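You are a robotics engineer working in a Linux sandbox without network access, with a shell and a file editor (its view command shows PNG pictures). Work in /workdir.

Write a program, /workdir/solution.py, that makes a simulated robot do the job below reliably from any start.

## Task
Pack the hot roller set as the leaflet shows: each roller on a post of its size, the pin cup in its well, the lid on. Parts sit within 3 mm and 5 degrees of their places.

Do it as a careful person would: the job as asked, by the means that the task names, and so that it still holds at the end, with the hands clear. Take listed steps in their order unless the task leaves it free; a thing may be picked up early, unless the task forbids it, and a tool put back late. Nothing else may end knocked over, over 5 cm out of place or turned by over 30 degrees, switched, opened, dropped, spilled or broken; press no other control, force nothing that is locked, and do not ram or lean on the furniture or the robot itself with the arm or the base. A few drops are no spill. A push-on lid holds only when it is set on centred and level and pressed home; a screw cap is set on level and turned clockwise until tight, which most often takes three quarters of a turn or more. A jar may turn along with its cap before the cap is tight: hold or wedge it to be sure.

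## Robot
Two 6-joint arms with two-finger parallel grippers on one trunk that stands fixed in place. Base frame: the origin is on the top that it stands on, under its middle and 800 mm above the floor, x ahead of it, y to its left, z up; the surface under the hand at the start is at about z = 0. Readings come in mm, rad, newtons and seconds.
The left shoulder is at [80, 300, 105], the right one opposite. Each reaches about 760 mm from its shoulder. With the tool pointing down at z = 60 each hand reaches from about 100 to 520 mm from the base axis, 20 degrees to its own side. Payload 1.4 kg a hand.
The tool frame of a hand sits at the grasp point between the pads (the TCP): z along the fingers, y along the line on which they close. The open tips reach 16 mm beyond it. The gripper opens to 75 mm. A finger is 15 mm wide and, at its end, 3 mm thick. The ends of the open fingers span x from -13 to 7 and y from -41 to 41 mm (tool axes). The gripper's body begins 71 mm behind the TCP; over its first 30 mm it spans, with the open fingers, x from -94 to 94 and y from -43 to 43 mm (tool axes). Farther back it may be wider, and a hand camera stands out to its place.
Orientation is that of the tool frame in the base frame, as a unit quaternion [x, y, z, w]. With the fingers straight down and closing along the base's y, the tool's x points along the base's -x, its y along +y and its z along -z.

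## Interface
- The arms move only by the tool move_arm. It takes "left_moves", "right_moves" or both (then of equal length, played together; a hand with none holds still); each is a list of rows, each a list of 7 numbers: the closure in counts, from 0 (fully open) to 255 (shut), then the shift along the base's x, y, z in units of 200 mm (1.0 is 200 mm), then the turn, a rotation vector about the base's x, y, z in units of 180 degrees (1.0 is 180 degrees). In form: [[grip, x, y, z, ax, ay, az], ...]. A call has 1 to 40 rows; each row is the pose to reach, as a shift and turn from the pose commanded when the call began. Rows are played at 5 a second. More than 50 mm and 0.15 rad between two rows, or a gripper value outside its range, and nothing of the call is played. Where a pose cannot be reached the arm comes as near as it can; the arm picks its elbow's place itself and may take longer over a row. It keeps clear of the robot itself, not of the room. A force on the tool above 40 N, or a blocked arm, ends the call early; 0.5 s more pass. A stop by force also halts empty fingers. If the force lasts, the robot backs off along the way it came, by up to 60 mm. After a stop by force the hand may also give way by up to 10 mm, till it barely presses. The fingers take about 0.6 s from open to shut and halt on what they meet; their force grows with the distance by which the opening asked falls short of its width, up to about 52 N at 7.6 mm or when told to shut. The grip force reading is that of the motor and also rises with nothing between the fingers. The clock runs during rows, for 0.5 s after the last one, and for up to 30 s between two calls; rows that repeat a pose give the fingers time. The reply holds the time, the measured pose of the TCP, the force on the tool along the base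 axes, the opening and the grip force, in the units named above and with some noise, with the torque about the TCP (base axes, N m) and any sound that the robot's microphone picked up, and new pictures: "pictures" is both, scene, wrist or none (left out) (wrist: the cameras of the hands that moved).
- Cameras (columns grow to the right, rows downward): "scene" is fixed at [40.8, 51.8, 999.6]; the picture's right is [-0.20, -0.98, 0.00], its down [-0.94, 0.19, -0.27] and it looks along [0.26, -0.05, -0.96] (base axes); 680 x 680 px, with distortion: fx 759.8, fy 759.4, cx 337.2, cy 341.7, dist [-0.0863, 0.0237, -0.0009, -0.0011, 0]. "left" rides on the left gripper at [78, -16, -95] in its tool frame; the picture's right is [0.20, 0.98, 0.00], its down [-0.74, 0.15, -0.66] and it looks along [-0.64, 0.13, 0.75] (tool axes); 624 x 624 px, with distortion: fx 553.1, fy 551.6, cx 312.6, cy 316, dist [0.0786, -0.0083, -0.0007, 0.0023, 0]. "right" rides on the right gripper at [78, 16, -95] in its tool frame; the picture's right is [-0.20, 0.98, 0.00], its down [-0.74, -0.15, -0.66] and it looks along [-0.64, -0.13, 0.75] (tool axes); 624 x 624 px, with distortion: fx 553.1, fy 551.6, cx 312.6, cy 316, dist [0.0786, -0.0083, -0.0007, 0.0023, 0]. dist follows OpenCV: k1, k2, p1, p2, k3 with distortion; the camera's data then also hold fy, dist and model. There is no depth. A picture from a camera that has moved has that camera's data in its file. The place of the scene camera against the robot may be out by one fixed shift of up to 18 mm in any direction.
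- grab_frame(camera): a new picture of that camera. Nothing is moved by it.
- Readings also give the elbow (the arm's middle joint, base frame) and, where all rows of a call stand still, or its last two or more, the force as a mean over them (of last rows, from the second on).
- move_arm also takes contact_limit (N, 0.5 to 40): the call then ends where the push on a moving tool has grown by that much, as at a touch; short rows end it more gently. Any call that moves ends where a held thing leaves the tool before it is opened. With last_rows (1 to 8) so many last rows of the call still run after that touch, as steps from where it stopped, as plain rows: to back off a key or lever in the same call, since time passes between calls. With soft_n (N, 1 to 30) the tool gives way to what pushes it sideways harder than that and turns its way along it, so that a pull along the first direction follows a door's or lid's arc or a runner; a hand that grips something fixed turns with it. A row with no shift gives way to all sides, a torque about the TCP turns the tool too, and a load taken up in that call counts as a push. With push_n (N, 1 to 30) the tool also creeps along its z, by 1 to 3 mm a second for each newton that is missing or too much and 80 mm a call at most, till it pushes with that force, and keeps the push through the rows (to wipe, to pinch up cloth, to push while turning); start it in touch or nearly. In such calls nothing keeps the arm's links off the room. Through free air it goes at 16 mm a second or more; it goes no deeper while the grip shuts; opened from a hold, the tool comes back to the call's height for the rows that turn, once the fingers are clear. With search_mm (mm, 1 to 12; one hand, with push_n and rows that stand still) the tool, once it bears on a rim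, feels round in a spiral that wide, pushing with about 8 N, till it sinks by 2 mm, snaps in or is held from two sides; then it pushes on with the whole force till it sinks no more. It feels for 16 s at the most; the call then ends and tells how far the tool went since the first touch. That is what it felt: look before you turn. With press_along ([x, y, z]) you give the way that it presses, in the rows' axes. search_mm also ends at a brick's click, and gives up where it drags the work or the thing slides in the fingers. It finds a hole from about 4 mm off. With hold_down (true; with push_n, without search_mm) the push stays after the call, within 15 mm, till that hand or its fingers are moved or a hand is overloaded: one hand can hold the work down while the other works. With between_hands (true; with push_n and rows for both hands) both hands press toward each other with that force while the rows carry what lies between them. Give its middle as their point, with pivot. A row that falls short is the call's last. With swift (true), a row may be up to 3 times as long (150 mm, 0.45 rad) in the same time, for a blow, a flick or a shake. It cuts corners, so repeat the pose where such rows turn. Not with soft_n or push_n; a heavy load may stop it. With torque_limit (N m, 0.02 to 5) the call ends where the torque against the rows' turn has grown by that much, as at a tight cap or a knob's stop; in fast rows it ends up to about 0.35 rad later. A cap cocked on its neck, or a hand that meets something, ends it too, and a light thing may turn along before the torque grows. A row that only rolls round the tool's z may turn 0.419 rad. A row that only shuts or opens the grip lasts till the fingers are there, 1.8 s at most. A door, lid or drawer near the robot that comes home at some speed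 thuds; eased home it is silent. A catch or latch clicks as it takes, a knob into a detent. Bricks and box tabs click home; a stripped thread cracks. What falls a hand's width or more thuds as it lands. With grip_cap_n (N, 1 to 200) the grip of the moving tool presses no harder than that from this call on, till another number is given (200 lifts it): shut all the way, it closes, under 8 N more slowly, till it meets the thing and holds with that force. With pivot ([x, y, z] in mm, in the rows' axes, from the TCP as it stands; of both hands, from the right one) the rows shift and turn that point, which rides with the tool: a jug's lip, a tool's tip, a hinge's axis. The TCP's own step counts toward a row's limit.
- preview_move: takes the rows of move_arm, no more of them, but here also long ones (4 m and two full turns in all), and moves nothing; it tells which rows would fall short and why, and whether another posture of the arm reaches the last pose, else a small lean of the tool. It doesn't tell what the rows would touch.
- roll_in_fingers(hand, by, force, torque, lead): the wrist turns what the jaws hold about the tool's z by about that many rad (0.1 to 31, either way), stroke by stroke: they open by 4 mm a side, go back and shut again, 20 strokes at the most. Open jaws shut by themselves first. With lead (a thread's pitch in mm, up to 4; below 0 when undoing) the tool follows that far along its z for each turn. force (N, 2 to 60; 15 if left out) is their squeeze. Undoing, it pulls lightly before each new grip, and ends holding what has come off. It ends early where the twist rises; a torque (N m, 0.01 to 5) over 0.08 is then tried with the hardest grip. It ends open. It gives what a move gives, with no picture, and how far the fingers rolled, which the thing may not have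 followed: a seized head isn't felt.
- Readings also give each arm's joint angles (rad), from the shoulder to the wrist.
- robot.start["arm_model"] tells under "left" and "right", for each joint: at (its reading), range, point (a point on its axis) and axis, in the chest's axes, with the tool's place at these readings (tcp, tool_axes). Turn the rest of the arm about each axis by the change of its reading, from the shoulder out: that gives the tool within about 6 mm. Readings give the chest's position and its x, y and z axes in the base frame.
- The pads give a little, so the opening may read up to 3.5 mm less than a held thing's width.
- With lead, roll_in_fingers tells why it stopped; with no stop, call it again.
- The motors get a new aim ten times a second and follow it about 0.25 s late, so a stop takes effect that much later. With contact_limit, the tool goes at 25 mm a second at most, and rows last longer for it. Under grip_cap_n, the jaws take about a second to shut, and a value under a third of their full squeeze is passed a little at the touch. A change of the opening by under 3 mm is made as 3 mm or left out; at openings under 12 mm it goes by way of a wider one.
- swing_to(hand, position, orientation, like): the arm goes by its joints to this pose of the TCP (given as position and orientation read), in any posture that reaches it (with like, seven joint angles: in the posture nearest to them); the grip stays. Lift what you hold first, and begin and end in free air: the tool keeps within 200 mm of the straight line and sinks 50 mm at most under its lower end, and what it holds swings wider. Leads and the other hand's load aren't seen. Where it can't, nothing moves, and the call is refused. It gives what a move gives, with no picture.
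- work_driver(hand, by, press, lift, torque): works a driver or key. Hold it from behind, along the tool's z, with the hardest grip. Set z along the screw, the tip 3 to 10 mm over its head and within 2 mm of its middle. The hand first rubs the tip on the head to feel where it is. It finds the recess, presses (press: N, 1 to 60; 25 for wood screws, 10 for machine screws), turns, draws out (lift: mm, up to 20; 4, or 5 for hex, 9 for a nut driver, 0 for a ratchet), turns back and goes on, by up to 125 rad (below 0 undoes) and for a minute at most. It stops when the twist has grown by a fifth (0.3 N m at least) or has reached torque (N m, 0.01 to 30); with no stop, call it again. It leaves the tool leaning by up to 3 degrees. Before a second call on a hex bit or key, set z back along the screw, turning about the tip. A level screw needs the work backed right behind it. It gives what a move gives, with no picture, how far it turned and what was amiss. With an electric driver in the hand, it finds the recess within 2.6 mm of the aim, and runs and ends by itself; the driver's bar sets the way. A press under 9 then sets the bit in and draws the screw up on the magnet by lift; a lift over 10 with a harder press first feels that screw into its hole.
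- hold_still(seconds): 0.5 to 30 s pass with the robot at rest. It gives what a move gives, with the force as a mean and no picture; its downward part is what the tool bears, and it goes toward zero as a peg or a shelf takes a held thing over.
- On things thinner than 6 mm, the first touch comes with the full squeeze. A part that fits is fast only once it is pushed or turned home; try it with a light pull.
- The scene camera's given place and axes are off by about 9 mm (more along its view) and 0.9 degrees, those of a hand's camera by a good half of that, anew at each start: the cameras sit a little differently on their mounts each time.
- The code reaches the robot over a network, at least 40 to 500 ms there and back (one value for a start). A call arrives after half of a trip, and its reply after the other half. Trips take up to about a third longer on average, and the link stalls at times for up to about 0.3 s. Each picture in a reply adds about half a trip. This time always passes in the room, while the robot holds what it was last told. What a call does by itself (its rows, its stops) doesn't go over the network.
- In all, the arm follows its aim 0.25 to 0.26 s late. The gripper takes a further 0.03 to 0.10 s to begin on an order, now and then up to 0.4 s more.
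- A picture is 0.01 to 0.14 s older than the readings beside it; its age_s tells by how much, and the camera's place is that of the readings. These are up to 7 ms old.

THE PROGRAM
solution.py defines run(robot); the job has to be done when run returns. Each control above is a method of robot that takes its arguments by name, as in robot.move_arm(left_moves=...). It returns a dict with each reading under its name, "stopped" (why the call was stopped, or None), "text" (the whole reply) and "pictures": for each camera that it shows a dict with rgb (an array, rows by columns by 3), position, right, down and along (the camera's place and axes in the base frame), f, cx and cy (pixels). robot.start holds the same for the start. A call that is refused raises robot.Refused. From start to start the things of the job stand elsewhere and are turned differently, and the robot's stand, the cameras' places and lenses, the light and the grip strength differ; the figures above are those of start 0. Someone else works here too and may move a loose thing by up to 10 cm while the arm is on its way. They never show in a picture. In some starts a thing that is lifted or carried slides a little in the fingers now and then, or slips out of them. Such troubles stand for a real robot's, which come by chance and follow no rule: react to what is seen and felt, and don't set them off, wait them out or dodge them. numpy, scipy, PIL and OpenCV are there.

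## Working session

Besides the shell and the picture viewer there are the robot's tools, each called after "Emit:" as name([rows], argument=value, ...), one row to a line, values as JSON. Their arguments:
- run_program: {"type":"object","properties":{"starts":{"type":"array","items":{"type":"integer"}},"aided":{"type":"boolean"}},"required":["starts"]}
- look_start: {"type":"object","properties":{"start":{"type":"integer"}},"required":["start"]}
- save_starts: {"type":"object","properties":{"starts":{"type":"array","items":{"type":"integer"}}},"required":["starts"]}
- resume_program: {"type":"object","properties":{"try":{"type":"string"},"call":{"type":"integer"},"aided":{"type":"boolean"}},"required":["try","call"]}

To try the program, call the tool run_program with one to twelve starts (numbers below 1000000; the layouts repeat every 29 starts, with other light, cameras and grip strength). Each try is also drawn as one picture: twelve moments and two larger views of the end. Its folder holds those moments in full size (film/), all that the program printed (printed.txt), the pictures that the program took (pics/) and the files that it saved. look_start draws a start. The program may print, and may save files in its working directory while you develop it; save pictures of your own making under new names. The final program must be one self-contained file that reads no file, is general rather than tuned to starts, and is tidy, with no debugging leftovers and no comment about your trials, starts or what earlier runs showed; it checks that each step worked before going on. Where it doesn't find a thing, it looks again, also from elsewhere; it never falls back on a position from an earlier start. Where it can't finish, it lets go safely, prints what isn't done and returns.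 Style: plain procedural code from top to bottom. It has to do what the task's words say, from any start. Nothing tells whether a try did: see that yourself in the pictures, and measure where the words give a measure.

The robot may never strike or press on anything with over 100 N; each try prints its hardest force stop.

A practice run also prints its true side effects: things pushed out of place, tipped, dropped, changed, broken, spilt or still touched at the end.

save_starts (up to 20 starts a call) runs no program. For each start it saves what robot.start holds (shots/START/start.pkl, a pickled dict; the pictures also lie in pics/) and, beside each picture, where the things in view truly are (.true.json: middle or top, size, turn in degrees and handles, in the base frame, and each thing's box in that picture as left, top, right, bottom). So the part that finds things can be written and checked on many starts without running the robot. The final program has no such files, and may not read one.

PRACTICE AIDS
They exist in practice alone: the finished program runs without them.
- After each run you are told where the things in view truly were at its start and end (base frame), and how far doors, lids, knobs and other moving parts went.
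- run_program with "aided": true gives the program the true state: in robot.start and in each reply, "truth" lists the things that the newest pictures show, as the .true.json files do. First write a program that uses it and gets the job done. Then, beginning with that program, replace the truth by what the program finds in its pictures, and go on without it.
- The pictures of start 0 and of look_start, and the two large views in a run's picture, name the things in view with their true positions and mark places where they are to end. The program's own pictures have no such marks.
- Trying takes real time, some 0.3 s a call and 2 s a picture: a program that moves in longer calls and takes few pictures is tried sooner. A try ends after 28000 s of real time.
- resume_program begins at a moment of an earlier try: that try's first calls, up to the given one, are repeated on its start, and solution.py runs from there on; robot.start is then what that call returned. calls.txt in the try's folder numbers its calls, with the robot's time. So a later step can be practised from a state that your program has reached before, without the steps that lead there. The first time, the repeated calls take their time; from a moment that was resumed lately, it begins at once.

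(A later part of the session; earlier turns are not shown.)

```bash
cd /workdir/dev; ls; wc -l p1.py p2.py p3.py; cat mk.sh; cat p1.py
```

```text
T.sh
base.py
c1.py
c2.py
cols.pkl
drop.py
e1.py
e2.py
e3.py
ed.py
f1.py
g.pkl
g1.py
g10.py
g11.py
g12.py
g13.py
g14.py
g2.py
g3.py
g4.py
g5.py
g6.py
g7.py
g8.py
g9.py
good_020.py
held.pkl
hook.py
kin.py
l1.py
l2.py
l3.py
l4.py
l5.py
l6.py
l7.py
l8.py
lidfind.pkl
lidposes.pkl
lidviews.pkl
m1.py
m10.py
m2.py
m3.py
m4.py
m5.py
m6.py
m7.py
m8.py
m9.py
mk.sh
mock.py
mont.py
old
old1_p1.py
old1_p2.py
old1_p3.py
p1.py
p2.py
p3.py
plot.py
poleD.pkl
res.py
rp.py
scenes.pkl
self.pkl
sh.py
sv.py
t1.py
t2.py
t3.py
t4.py
t5.py
t6.py
t7.py
trk.py
tu.py
u1.py
u2.py
u3.py
u4.py
u5.py
u6.py
u7.py
u8.py
views.pkl
vz.py
x1.py
x2.py
x3.py
x4.py
x5.py
y1.py
y2.py
  652 p1.py
  620 p2.py
  352 p3.py
 1624 total
#!/bin/bash
cd /workdir/dev; cat p1.py p2.py p3.py $1 hook.py > ../solution.py; python3 -c "import ast;ast.parse(open('../solution.py').read())"
"""Pack the hot roller set: each roller on a post of its size, the pin cup in its well, the lid on.

One Kalman filter holds the errors of both arms, the places of the cameras and the poses of all
things.  Each picture corrects it through the things' edges, and each move is planned from it.
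Lengths are in mm, angles in rad, poses are 4 x 4 matrices.
"""
from types import SimpleNamespace

import cv2
import numpy as np
from scipy.spatial import ConvexHull
from scipy.spatial.transform import Rotation

DEG = np.pi / 180
UP = np.array([0.0, 0, 1])
HANDS = ("left", "right")
SIZES = ("large", "medium", "small")
ROLLERS = [f"{size} roller {n}" for size in SIZES for n in (1, 2, 3)]
THINGS = ["case", "mat", *ROLLERS, "cup", "lid"]

# The part of the table that the arms can work on.
TABLE_X, TABLE_Y, TABLE_MIDDLE = (-60, 450), (-540, 540), np.array([280.0, 0, 0])

# The set.  A thing's frame lies in the middle of its foot, with z up.
MAT_HALF, MAT_HEIGHT = (149.3, 394.4), 5.0
PLATE_TOP, POST_TOP, WELL_Y, WELL_TOP, LID_SEAT = 43.8, 94.0, -84.5, 55.6, 36.1
POST_X = {"large": 44.0, "medium": -4.0, "small": -46.0}
POST_Y = (85.0, 30.0, -25.0)
POST_RADIUS = {"large": 9.0, "medium": 7.0, "small": 5.0}
FLANGE_RADIUS = {"large": 18.0, "medium": 14.5, "small": 11.0}
BODY_RADIUS = {size: radius - 0.92 for size, radius in FLANGE_RADIUS.items()}
DISC_RADIUS = {"large": 9.85, "medium": 8.0, "small": 6.0}
ROLLER_HEIGHT = 62.0
CUP_HALF, CUP_HEIGHT = (33.8, 16.8), 39.7
LID_HALF, LID_HEIGHT = (121.5, 81.2), 79.6
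HANDLE_HALF, HANDLE_FOOT, HANDLE_TOP = (35.0, 8.95), 90.7, 106.0
PURPLE, PINK, TEAL, SALMON, WHITE, DULL, TINTED, DARK, LIGHT = range(9)
ROLLER_COLOUR = {"large": PURPLE, "medium": PINK, "small": TEAL}

# The arms.  Per joint: friction's dead band, scatter of a move, backlash, and bending under the arm's weight.
JOINTS = [0, 1, 3, 4, 5, 6]
UPRIGHT = np.array([0, 0, 90, 90, 90, 0]) * DEG
DEAD_BAND = np.array([0.2, 0.63, 0.5, 0.34, 0.34, 0.28]) * DEG
SCATTER = np.array([0.2, 0.25, 0.32, 0.24, 0.23, 0.18]) * DEG
BACKLASH = np.array([0.16, 0.03, 0.01, 0.03, 0.07, 0.05]) * DEG
BENDING = np.array([0, 0.0009, 0.0015, 0.003, 0, 0])
FULL_OPENING = 75.0

S = SimpleNamespace()


class Setback(Exception):
    """A step did not work out."""


# ---------------------------------------------------------------------------- poses

def unit(v):
    return v / np.maximum(np.linalg.norm(v, axis=-1, keepdims=True), 1e-9)


def pose(position=(0, 0, 0), turn=(0, 0, 0)):
    """Poses from positions and rotation vectors; either may be a batch."""
    position, turn = np.broadcast_arrays(np.asarray(position, float), np.asarray(turn, float))
    T = np.zeros(position.shape[:-1] + (4, 4))
    T[..., :3, :3] = Rotation.from_rotvec(turn.reshape(-1, 3).copy()).as_matrix().reshape(turn.shape + (3,))
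    T[..., :3, 3], T[..., 3, 3] = position, 1
    return T


def about(axis, angle):
    """Turns about the x, y or z axis."""
    return pose(turn=np.multiply.outer(angle, np.eye(3)["xyz".index(axis)]))


def from_twist(twist):
    return pose(twist[..., :3], twist[..., 3:])


def to_twist(T):
    return np.r_[T[:3, 3], Rotation.from_matrix(T[:3, :3]).as_rotvec()]


def inverse(T):
    return np.linalg.inv(T)


def carry(T, points):
    """Points moved by a pose or by each of a batch of poses."""
    return points @ np.swapaxes(T[..., :3, :3], -1, -2) + T[..., None, :3, 3]


def adjoint(T):
    R = T[:3, :3]
    return np.block([[R, np.cross(T[:3, 3], R.T).T], [np.zeros((3, 3)), R]])


def from_axes(position, axes):
    return pose(position, Rotation.from_matrix(np.array(axes, float).T).as_rotvec())


# ---------------------------------------------------------------------------- arm kinematics

def forward(arm, q):
    """Tool pose, joint axes and points on them, seen from the arm's base; q may be a batch."""
    T, axes, points = pose(np.zeros(np.shape(q)[:-1] + (3,))), [], []
    for axis, point, angle in zip(arm.axes, arm.points, np.moveaxis(q - arm.at, -1, 0)):
        axes.append(T[..., :3, :3] @ axis)
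        points.append(T[..., :3, :3] @ point + T[..., :3, 3])
        T = T @ pose(point, np.multiply.outer(angle, axis)) @ pose(-point)
    return T @ arm.tool, np.array(axes), np.array(points)


def new_arm(model, chest):
    """An arm's model, restated for the posture in which its axes lie along the base's."""
    points = np.array(model["point"], float)[JOINTS] + chest
    base = points[0] * (1, 1, 0)
    arm = SimpleNamespace(base=base, points=points - base, axes=unit(np.array(model["axis"], float)[JOINTS]),
                          at=np.array(model["at"])[JOINTS], limits=np.array(model["range"])[JOINTS],
                          tool=from_axes(model["tcp"] + chest - base, model["tool_axes"]),
                          offsets=np.zeros(6), lash=np.zeros(6), sag=np.zeros(6), q=None, aim=None,
                          width=FULL_OPENING, opening=FULL_OPENING, parked=None,
                          fingers_seen=False, calibrated=False, barred=[], tries=0)
    arm.tool, arm.axes, arm.points = forward(arm, UPRIGHT)
    arm.at = UPRIGHT
    return arm


def backward(arm, T):
    """Joint angles for a batch of tool poses, elbow up; NaN where out of reach."""
    shoulder, elbow, wrist = (complex(p[0], p[2]) for p in arm.points[1:4])
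    centre = np.array([arm.points[5, 0], 0, arm.points[4, 2]])
    moved = T @ inverse(arm.tool)
    target = carry(moved, centre[None])[..., 0, :]
    yaw = np.arctan2(target[..., 1], target[..., 0])
    M = about("z", -yaw) @ moved
    pitch = np.arctan2(M[..., 0, 2], M[..., 2, 2])
    lean = -np.arcsin(np.clip(M[..., 1, 2], -1, 1))
    roll = np.arctan2(M[..., 1, 0], M[..., 1, 1])
    upper, fore = elbow - shoulder, wrist - elbow
    reach = (np.hypot(target[..., 0], target[..., 1]) + 1j * target[..., 2] - shoulder
             - (complex(centre[0], centre[2]) - wrist) * np.exp(-1j * pitch))
    cosine = (abs(reach) ** 2 - abs(upper) ** 2 - abs(fore) ** 2) / (2 * abs(upper) * abs(fore))
    bend = np.arccos(np.clip(cosine, -1, 1)) - np.angle(upper / fore)
    lift = np.angle((upper + fore * np.exp(-1j * bend)) / reach)
    signs = np.sign([arm.axes[0, 2], 1, 1, 1, arm.axes[4, 0], arm.axes[5, 2]])
    q = UPRIGHT + signs * np.stack([yaw, lift, bend, pitch - lift - bend, lean, roll], -1)
    return np.where(np.abs(cosine)[..., None] < 1, q, np.nan)


def true_joints(arm, q):
    """Where the joints stand when they read q."""
    tool, _, p = forward(arm, q)
    weights = (((p[1] + p[2]) / 2, 0.012, 2), ((p[2] + p[3]) / 2, 0.009, 3), (p[4], 0.005, 4),
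               (carry(tool, np.array([[-30, 0, -110]]))[0], 0.009, 6))
    radial = unit(p[3] * (1, 1, 0))
    torque = sum(weight * ((centre - p) @ radial) * (np.arange(6) < last) for centre, weight, last in weights)
    return q + arm.offsets + BENDING * torque - arm.lash


# ---------------------------------------------------------------------------- the filter

def kind_of(name):
    return name.split()[0]


def slot(name):
    first = 6 * S.slots.index(name)
    return slice(first, first + 6)


def loosen(name, shift, turn, axes=np.eye(4)):
    """Add doubt to a frame's pose, along and about axes that are given in that frame."""
    root = adjoint(axes) * np.r_[np.broadcast_to(shift, 3), np.broadcast_to(turn, 3)]
    root[5] *= kind_of(name) not in SIZES
    S.cov[slot(name), slot(name)] += root @ root.T


def set_frame(name, parent, T, shift, turn):
    """Begin a frame anew at the pose T on its parent, with this much doubt."""
    S.frames[name] = SimpleNamespace(parent=parent, pose=T)
    S.cov[slot(name), :] = S.cov[:, slot(name)] = 0
    loosen(name, shift, turn)


def locate(name):
    """A frame's pose in the room, and how its twist depends on the filter's errors."""
    if name is None:
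        return np.eye(4), np.zeros((6, len(S.cov)))
    frame = S.frames[name]
    T, slope = locate(frame.parent)
    if name in HANDS:
        arm = S.arms[name]
        tool, axes, points = forward(arm, true_joints(arm, arm.q))
        slope[:, slot(name + " joints")] += adjoint(T) @ np.hstack([np.cross(points, axes), axes]).T
        T = T @ tool
    T = T @ frame.pose
    slope[:, slot(name)] += adjoint(T)
    return T, slope


def where(name):
    return locate(name)[0]


def relation(camera, name):
    """A frame's pose as a camera should see it, and its slope in the frame's own axes."""
    (C, camera_slope), (T, slope) = locate(camera), locate(name)
    return inverse(C) @ T, adjoint(inverse(T)) @ (slope - camera_slope)


def correct(camera, name, match):
    """Take a fitted pose into the filter."""
    applied = np.zeros(len(S.cov))
    for _ in range(3):
        expected, slope = relation(camera, name)
        gain = S.cov @ slope.T @ np.linalg.inv(np.eye(6) + match.weight @ slope @ S.cov @ slope.T)
        gap = to_twist(inverse(match.pose) @ expected) - slope @ applied
        step = gain @ (match.pull - match.weight @ gap) - applied
        applied += step
        for key, frame in S.frames.items():
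            frame.pose = frame.pose @ from_twist(step[slot(key)])
        for hand, arm in S.arms.items():
            arm.offsets = arm.offsets + step[slot(hand + " joints")]
    S.cov -= gain @ match.weight @ slope @ S.cov
    S.cov = (S.cov + S.cov.T) / 2


def take_readings(reply):
    for hand, arm in S.arms.items():
        q = np.array(reply[hand + "_joint angles"])[JOINTS]
        change = np.zeros(6) if arm.q is None else q - arm.q
        arm.lash = np.clip(arm.lash + change, -BACKLASH, BACKLASH)
        arm.q, arm.width = q, reply[hand + "_gripper_width"]
        arm.aim = q + arm.sag if arm.aim is None else arm.aim
        if np.abs(change).max() > 0.0015:
            drift = DEG * np.sqrt(0.02 ** 2 + 0.08 ** 2 * np.linalg.norm(change))
            loosen(hand + " joints", drift, drift)


def picture_pose(picture):
    return from_axes(picture["position"], [picture["right"], picture["down"], picture["along"]])


def doubt_arm(hand, share):
    loosen(hand + " base", share * np.array([12, 6, 5]), share * DEG)
    loosen(hand + " joints", share * 0.8 * DEG, share * np.array([3.2, 2.2, 2.2]) * DEG)


def begin(robot):
    """Set the filter up from the first readings."""
    start = robot.start
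    S.robot, S.frames, S.rng = robot, {}, np.random.default_rng(0)
    S.focus, S.origins, S.ends_known = TABLE_MIDDLE, {}, set()
    S.slots = [hand + part for hand in HANDS for part in ("", " base", " joints", " camera")]
    S.slots += ["scene camera", *THINGS]
    S.cov = np.zeros((6 * len(S.slots),) * 2)
    chest = np.array(start["chest position"], float)
    S.arms = {hand: new_arm(start["arm_model"][hand], chest) for hand in HANDS}
    take_readings(start)
    for hand, arm in S.arms.items():
        mount = inverse(pose(arm.base) @ forward(arm, arm.q)[0]) @ picture_pose(start["pictures"][hand])
        set_frame(hand + " base", None, pose(arm.base), 0, 0)
        set_frame(hand, hand + " base", np.eye(4), 3, 0.7 * DEG)
        set_frame(hand + " camera", hand, mount, (3.5, 3.5, 7), 0.4 * DEG)
        doubt_arm(hand, 1.0)
    set_frame("scene camera", None, picture_pose(start["pictures"]["scene"]), (9, 9, 14), 0.8 * DEG)
    for hand in HANDS:
        see_fingers(new_view(hand, start["pictures"][hand]), hand)


# ---------------------------------------------------------------------------- shapes

def line(a, b, count, stripe=0):
    """Edge samples: point, direction, and whether it is a bright stripe rather than a step."""
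    a, b = np.array(a, float), np.array(b, float)
    along = (np.arange(count)[:, None] + 0.5) / count
    return np.c_[a + (b - a) * along, np.tile([*unit(b - a), stripe], (count, 1))]


def ring(x, y, z, radius, count):
    a = (np.arange(count) + 0.5) * 2 * np.pi / count
    return np.c_[x + radius * np.cos(a), y + radius * np.sin(a), z + 0 * a, -np.sin(a), np.cos(a), 0 * a, 0 * a]


def flanks(x, y, low, high, eye, count):
    """The two outlines of an upright cone between the (height, radius) pairs low and high."""
    (z0, r0), (z1, r1) = low, high
    towards = complex(eye[0] - x, eye[1] - y)
    cosine = (r0 + (r1 - r0) * (eye[2] - z0) / (z1 - z0)) / max(abs(towards), 1e-6)
    if abs(cosine) >= 1:
        return []
    angles = np.angle(towards) + np.arccos(cosine) * np.array([1, -1])
    return [line((x + r0 * c, y + r0 * s, z0), (x + r1 * c, y + r1 * s, z1), count)
            for c, s in zip(np.cos(angles), np.sin(angles))]


def box_edges(centre, half, spacing, rounding=0.0, eye=None, faces=(1, -1, 0)):
    """Edges round the top (1), round the foot (-1) and at the corners (0); rounded ones only as outlines."""
    X, Y, Z = np.eye(3)
    pairs = [(side, up * Z) for up in faces if up for side in (X, -X, Y, -Y)]
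    pairs += [(a, b) for a in (X, -X) for b in (Y, -Y) if 0 in faces]
    edges = []
    for first, second in pairs:
        middle = centre + (first + second) * (np.array(half) - rounding)
        along = np.cross(first, second) * (np.array(half) - rounding - 1)
        if rounding:
            a, b = (eye - middle) @ first - rounding, (eye - middle) @ second - rounding
            if a * b >= 0:
                continue
            middle = middle + rounding * unit(abs(b) * first + abs(a) * second)
        edges.append(line(middle - along, middle + along, int(2 * np.linalg.norm(along) / spacing) + 1))
    return edges


def rim(y, z, half, spacing):
    return box_edges((0, y, z), (*half, 0), spacing, faces=(1,))


def outline(name, eye):
    """Samples of the edges that a thing, or a hand's fingers, can show to an eye."""
    kind = kind_of(name)
    if kind in SIZES:
        flange, body = FLANGE_RADIUS[kind], BODY_RADIUS[kind]
        edges = [ring(0, 0, z, radius, 22) for z, radius in (
            (62.1, DISC_RADIUS[kind]), (62, flange - 1.15), (61.1, flange), (58, flange), (6.35, body),
            (4.15, flange), (0.2, flange))]
        edges += flanks(0, 0, (7, body), (56, body), eye, 16)
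    elif kind == "case":
        edges = box_edges((0, 0, 19.5), (85, 125, 16.6), 9, 8.3, eye)
        edges += box_edges((0, 0, 39.6), (78.35, 118.4, 4.2), 6, 1.0, eye, faces=(1,))
        edges += rim(0, 35.5, (78.35, 118.4), 6)
< truncated lines 435-480 >
...(0, 0, 0, 1, 10)[:, :3]
        parts = [patch([ring(0, 0, 62, disc / 2, 6)], up, colour),
                 patch([ring(0, 0, 62, (disc + flange) / 2, 8)], up, WHITE),
                 patch([ring(0, 0, 0, (disc + flange) / 2, 8)], (0, 0, -1), WHITE)]
        parts += [patch([around * BODY_RADIUS[kind] + (0, 0, z)], around, colour) for z in (11, 24, 38, 51)]
        parts += [patch([around * flange + (0, 0, z)], around, WHITE) for z in (2, 60)]
    elif kind == "case":
        parts = [patch(rim(0, PLATE_TOP, (68, 108), 28), up, WHITE), patch(rim(0, 0, (112, 140), 50), up, DULL),
                 *walls((85, 125), [20], 28, SALMON)]
    elif kind == "cup":
        parts = [patch(rim(0, CUP_HEIGHT, (30, 13.5), 9), up, PURPLE), *walls(CUP_HALF, [10, 30], 14, PURPLE)]
    elif kind == "lid":
        parts = [patch(rim(0, HANDLE_TOP, (31, 4), 6), up, SALMON), *walls(HANDLE_HALF, [99], 14, SALMON),
                 patch(rim(0, LID_HEIGHT, (112, 72), 14) + rim(0, LID_HEIGHT, (75, 40), 14), up, TINTED)]
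    elif kind in HANDS:
        w = S.arms[kind].width / 2
        parts = [patch([(7.7, side * (w + y), z) for side in (1, -1) for z in (8, 0, -8, -16)], (1, 0, -1), colour)
                 for y, colour in ((1.5, DARK), (10, LIGHT))]
        parts += [patch([(-5 - z, side * (w - y), 13 - 1.15 * z) for side in (1, -1) for z in (3, 9, 15, 21)],
                        (1, 0, -1), colour) for y, colour in ((-2, DARK), (3, LIGHT))]
    else:
        parts = [np.zeros((0, 7))]
    return np.vstack(parts)


def hull(points):
    """A convex solid as 18 planes (n, d): inside, n . p + d < 0 for all of them."""
    planes = np.unique(ConvexHull(np.vstack(points)[:, :3]).equations.round(5) + 0.0, axis=0)
    return np.resize(planes, (18, 4))


def block(half, low, high, y=0):
    return hull([(a * half[0], y + b * half[1], z) for a in (1, -1) for b in (1, -1) for z in (low, high)])


def column(radius, low, high, x=0, y=0):
    return hull([ring(x, y, low, radius, 16), ring(x, y, high, radius, 16)])


def solids(kind):
    """The opaque parts of a thing."""
    if kind in SIZES:
        flange = FLANGE_RADIUS[kind]
        return [column(BODY_RADIUS[kind], 0, 61), column(flange, 58, 61), column(flange - 1.15, 58, 62),
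                column(flange, 0.2, 4.1)]
    if kind == "case":
        posts = [column(POST_RADIUS[size] - cut, 40, top, x, y) for size, x in POST_X.items() for y in POST_Y
                 for cut, top in ((0, 89), (2.5, POST_TOP))]
        return [block((82.5, 122.5), 5, 33.5), block((78, 118), 0, PLATE_TOP - 0.3),
                block((37.8, 22.3), 40, WELL_TOP, WELL_Y), *posts]
    if kind == "cup":
        return [block(CUP_HALF, 0, CUP_HEIGHT)]
    if kind == "lid":
        return [block(np.subtract(LID_HALF, 0.6), 0, LID_HEIGHT), block((30, 5), LID_HEIGHT, HANDLE_TOP - 1),
                block(np.subtract(HANDLE_HALF, 0.9), HANDLE_FOOT + 0.9, HANDLE_TOP - 0.9)]
    return [block(MAT_HALF, -MAT_HEIGHT, -1.5)]


def finger_corners(width):
    """Cross-sections of both fingers from the tip to the gripper's body, in the tool frame."""
    sections = ((13.1, -5, 7.7, 2.2), (-13.6, -28, 7.7, 6.7), (-64, -72, 8.3, 27.5))
    return np.array([[[(x, side * (width / 2 + y), z) for x in (far, near) for y in (0, thick)]
                      for z, far, near, thick in sections] for side in (1, -1)])


def placed(planes, T):
    return np.array(planes) @ inverse(T)


def rod(a, b, radius):
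    axis = unit(b - a)
    tilt = unit(np.cross((0, 0, 1), axis)) * np.arccos(axis[2])
    return placed([column(radius, -radius, np.linalg.norm(b - a) + radius)], pose(a, tilt))


def arm_solids(hand):
    arm, tool = S.arms[hand], where(hand)
    fingers = [hull(finger[n:n + 2]) for finger in finger_corners(arm.width) for n in (0, 1)]
    joints = carry(where(hand + " base"), forward(arm, true_joints(arm, arm.q))[2])
    return np.concatenate([placed(fingers + [GRIPPER_BODY], tool),
                           *(rod(a, b, 38) for a, b in zip(joints[1:4], joints[2:5]))])


SOLIDS = {kind_of(name): np.array(solids(kind_of(name))) for name in THINGS}
GRIPPER_BODY = placed([block((40, 55), -190, -64)], pose((-44, 0, 0)))[0]


# ---------------------------------------------------------------------------- pictures

def ramp(value, low, high):
    return np.clip((value - low) / (high - low), 0, 1)


def colour_maps(rgb):
    """How well each pixel suits each colour; hues are judged round a slightly blue grey."""
    smooth = cv2.GaussianBlur(rgb.astype(np.float32), (0, 0), 0.7)
    red, green, blue = np.moveaxis(np.log(smooth + 12), 2, 0)
    chroma = (red - green - 0.01) + 1j * (blue - green - 0.06)
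    strength = np.abs(chroma)
    hues = [ramp(strength, 0.05, 0.15) * ramp(np.abs(np.angle(chroma * np.exp(-1j * hue * DEG))) / DEG, wide + 12, wide)
            for hue, wide in ((62, 20), (22, 13), (185, 28), (-1, 25))]
    white = ramp(smooth.min(2), 95, 165) * ramp(strength, 0.26, 0.16)
    tinted = ramp(0.83 * chroma.real + 0.55 * chroma.imag, 0.04, 0.1)
    dark = ramp(smooth.max(2), 100, 55)
    return np.dstack([*hues, white, 1 - white, tinted, dark, 1 - dark]).astype(np.float32)


def edge_directions(image):
    """Per pixel: the doubled angle of the edge through it, as a vector no longer than one."""
    gx, gy = (cv2.Sobel(image, cv2.CV_32F, n, 1 - n, scale=1 / 8) for n in (1, 0))
    xx, xy, yy = (cv2.GaussianBlur(v.sum(2), (0, 0), 1.2) for v in (gx * gx, gx * gy, gy * gy))
    return np.dstack([xx - yy, 2 * xy]) / (np.hypot(xx - yy, 2 * xy) + 0.012 ** 2)[..., None]


def new_view(camera, picture):
    image = cv2.GaussianBlur(np.sqrt(picture["rgb"].astype(np.float32) / 255 + 0.02), (0, 0), 0.8)
    return SimpleNamespace(camera=camera + " camera", image=image, size=np.array(image.shape[1::-1]),
                           colours=colour_maps(picture["rgb"]), directions=edge_directions(image),
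                           focal=(float(picture["f"]), float(picture.get("fy", picture["f"]))),
                           centre=(float(picture["cx"]), float(picture["cy"])),
                           distortion=[float(k) for k in picture.get("dist", [0] * 4)[:4]])


def project(view, points):
    """Pixels of points given in the camera's frame."""
    k1, k2, p1, p2 = view.distortion
    depth = np.maximum(points[..., 2], 1)
    x, y = np.clip(points[..., 0] / depth, -1, 1), np.clip(points[..., 1] / depth, -1, 1)
    r2 = x * x + y * y
    scale = 1 + (k1 + k2 * r2) * r2 + 2 * (p1 * y + p2 * x)
    return np.stack([(x * scale + p2 * r2) * view.focal[0] + view.centre[0],
                     (y * scale + p1 * r2) * view.focal[1] + view.centre[1]], -1)


def sample(maps, pixels, channel):
    """Values of a stack of maps at pixels, zero outside the picture."""
    u, v = (pixels[..., n].round().astype(int) for n in (0, 1))
    inside = (u >= 0) & (u < maps.shape[1]) & (v >= 0) & (v < maps.shape[0])
    return maps[v * inside, u * inside, channel] * inside


def hidden(points, planes, grown):
    """Which points a camera at the origin cannot see for the solids, grown by so much."""
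    slope = np.einsum("spk,nk->nsp", planes[..., :3], points, optimize=True)
    crossing = (grown - planes[..., 3]) / np.where(slope == 0, 1e-9, slope)
    enters = np.where(slope < 0, crossing, -np.inf).max(2)
    leaves = np.where(slope >= 0, crossing, np.inf).min(2)
    return ((enters < leaves) & (enters < 1) & (leaves > 0)).any(1)


def blockers(view, name):
    """The solids of the arms and of all other things, in the camera's frame.  Off the table the lid is seen through."""
    parts = [arm_solids(hand) for hand in HANDS if hand != name]
    for thing in THINGS:
        if thing in S.frames and thing != name:
            clear = thing == "lid" and S.frames[thing].parent is not None
            parts.append(placed(SOLIDS[kind_of(thing)][int(clear):], where(thing)))
    return np.concatenate(parts) @ where(view.camera)


def in_sight(view, name, seen, samples, others, border=-4):
    """Those samples of a thing at the pose `seen` that are inside the picture and not hidden."""
    points = carry(seen, samples[:, :3])
    pixels = project(view, points)
    keep = (points[:, 2] > 20) & ((pixels > -border) & (pixels < view.size + border)).all(1)
    samples, points = samples[keep], points[keep]
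    keep = ~hidden(points, others, 0.3)
    if name in THINGS:
        keep &= ~hidden(points, placed(SOLIDS[kind_of(name)], seen), -0.15)
    return samples[keep]


def edges_in_sight(view, name, seen, others, border=-4):
    """Visible edge samples, their pixels and normals there, and the pixels' slope by the thing's twist."""
    edges = in_sight(view, name, seen, outline(name, inverse(seen)[:3, 3]), others, border)
    pixels = project(view, carry(seen, edges[:, :3]))
    tangents = project(view, carry(seen, edges[:, :3] + 0.1 * edges[:, 3:6])) - pixels
    normals = unit(tangents[:, ::-1] * (1, -1))
    steps = np.repeat([0.05, 0.0005], 3)
    moved = project(view, carry(seen @ from_twist(np.diag(steps)), edges[:, :3])) - pixels
    return edges, pixels, normals, (moved * normals).sum(2).T / steps


def colour_match(view, poses, samples, maps):
    """For each pose, how well the colours suit the samples that face the camera."""
    poses, samples = poses.astype(np.float32), samples.astype(np.float32)
    points = carry(poses, samples[:, :3])
    normals = samples[:, 3:6] @ np.swapaxes(poses[:, :3, :3], 1, 2)
    facing = np.clip(-(normals * unit(points)).sum(2) - 0.15, 0, 0.5)
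    return (facing * sample(maps, project(view, points), samples[:, 6].astype(int))).sum(1) / (facing.sum(1) + 1e-6)


def edge_match(view, poses, edges, directions):
    """For each pose, how well the picture's edges run along the samples."""
    poses, edges = poses.astype(np.float32), edges.astype(np.float32)
    pixels, ahead = (project(view, carry(poses, edges[:, :3] + step * edges[:, 3:6])) for step in (0, 1))
    u, v = np.moveaxis(unit(ahead - pixels), -1, 0)
    return (sample(directions, pixels, 0) * (v * v - u * u) - sample(directions, pixels, 1) * 2 * u * v).mean(1)


def lock_on(view, name, expected, spread, others):
    """Search by ever finer random draws, where a thing may be too far off for its edges to be followed."""
    edges, _, _, slopes = edges_in_sight(view, name, expected, others, 50)
    blur = np.sqrt(((slopes @ spread) * slopes).sum(1).mean()) / 3 if len(edges) > 20 else 0
    if blur < 0.8:
        return expected
    lines_unique = 3 * blur * np.median(carry(expected, edges[:, :3])[:, 2]) / view.focal[0] < 10
    edges = S.rng.permutation(edges[(edges[:, 6] == 0) | lines_unique])[:260]
    colours = in_sight(view, name, expected, skin(kind_of(name)), others, 50)
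    values, vectors = np.linalg.eigh(spread)
    root = vectors * np.sqrt(np.maximum(values, 0))
    draws = 1.2 * S.rng.normal(size=(int(np.clip(400 * blur, 600, 5000)), 6))
    for stage, keep in enumerate((60, 40, 24, 12, 6, 1)):
        sigma = max(min(blur, 14) * 0.68 ** stage, 1.2)
        poses = expected @ from_twist(draws @ root.T)
        score = edge_match(view, poses, edges, cv2.GaussianBlur(view.directions, (0, 0), sigma))
        score -= 0.002 * (draws ** 2).sum(1)
        if len(colours):
            score += 0.5 * colour_match(view, poses, colours, view.colours)
        best = draws[np.argsort(-score)[:keep]]
        children = np.repeat(best, 720 // keep, 0)
        draws = np.vstack([best, children + 0.4 * 0.62 ** stage * S.rng.normal(size=children.shape)])
    return expected @ from_twist(root @ best[0])


def edge_candidates(view, pixels, normals, stripes, span):
    """Offsets and merits of the four strongest edges across each sample."""
    across = np.arange(-span - 3, span + 4)[:, None] * normals[:, None]
    profile = 0
    for along in (-1.5, 0, 1.5):
        at = (pixels[:, None] + across + along * normals[:, None, ::-1] * (1, -1)).astype(np.float32)
        profile = profile + cv2.remap(view.image, at, None, cv2.INTER_LINEAR, borderMode=cv2.BORDER_REPLICATE) / 3
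    step = np.linalg.norm(profile[:, 4:-2] - profile[:, 2:-4], axis=2) / 2
    grey = profile.sum(2) / 1.73
    stripe = grey[:, 3:-3] / 2 - np.maximum(grey[:, :-6], grey[:, 6:]) / 4 - (grey[:, :-6] + grey[:, 6:]) / 8
    strength = np.where(stripes[:, None] > 0, np.maximum(stripe, 0), step)
    before, here, after = strength[:, :-2], strength[:, 1:-1], strength[:, 2:]
    peaks = np.where((here > before) & (here >= after), here, 0)
    fraction = np.clip((before - after) / 2 / np.minimum(before - 2 * here + after, -1e-9), -0.5, 0.5)
    order = np.argsort(-peaks, 1)[:, :4]
    peaks = np.take_along_axis(peaks, order, 1)
    return order - span + 1 + np.take_along_axis(fraction, order, 1), peaks ** 2 / (peaks ** 2 + 0.008 ** 2)


def fit(view, name):
    """Fit a thing's edges to a picture.  Gives None where too little of it is in sight."""
    expected, slope = relation(view.camera, name)
    spread = slope @ S.cov @ slope.T
    others = blockers(view, name)
    seen = lock_on(view, name, expected, spread, others)
    for span in (9, 6, 4, 3):
        edges, pixels, normals, slopes = edges_in_sight(view, name, seen, others)
        if len(edges) < 25:
            return None
        offsets, merits = edge_candidates(view, pixels, normals, edges[:, 6], span)
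        swelling = ((pixels - pixels.mean(0)) * normals).sum(1) / np.linalg.norm(pixels.std(0))
        prior, twist, swell = to_twist(inverse(seen) @ expected), np.zeros(6), 0
        for sigma in np.geomspace(span / 2.5, max(0.6, span / 6), 7):
            shares = merits * np.exp(-0.5 * ((offsets - (slopes @ twist + swell * swelling)[:, None]) / sigma) ** 2)
            shares /= shares.sum(1, keepdims=True) + 0.15
            terms = np.c_[slopes, swelling, (shares * offsets).sum(1) / (shares.sum(1) + 1e-9)]
            sums = terms.T @ (terms * shares.sum(1, keepdims=True)) * min(1, 40 / (shares.sum() + 1e-9)) / sigma ** 2
            # Blur makes a thing look a little larger or smaller; that must not be taken for distance.
            blame = sums[6] / (sums[6, 6] + 1 / 0.4 ** 2)
            sums -= np.outer(sums[6], blame)
            weight, pull = sums[:6, :6], sums[:6, 7]
            twist = prior + spread @ np.linalg.solve(np.eye(6) + weight @ spread, pull - weight @ prior)
            swell = blame[7] - blame[:6] @ twist
        seen = seen @ from_twist(twist)
    colours = in_sight(view, name, seen, skin(kind_of(name)), others)
    colour = colour_match(view, seen[None], colours, view.colours)[0] if len(colours) > 3 else None
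    borne, asked = normals.T @ (normals * shares.sum(1, keepdims=True)), normals.T @ normals
    weakest = np.linalg.eigvals(np.linalg.solve(asked + 2 * np.eye(2), borne + np.eye(2))).real.min()
    return SimpleNamespace(pose=seen, weight=weight, pull=pull - weight @ twist, count=len(edges),
                           support=shares.sum(1).mean(), weakest=weakest, colour=colour)
```

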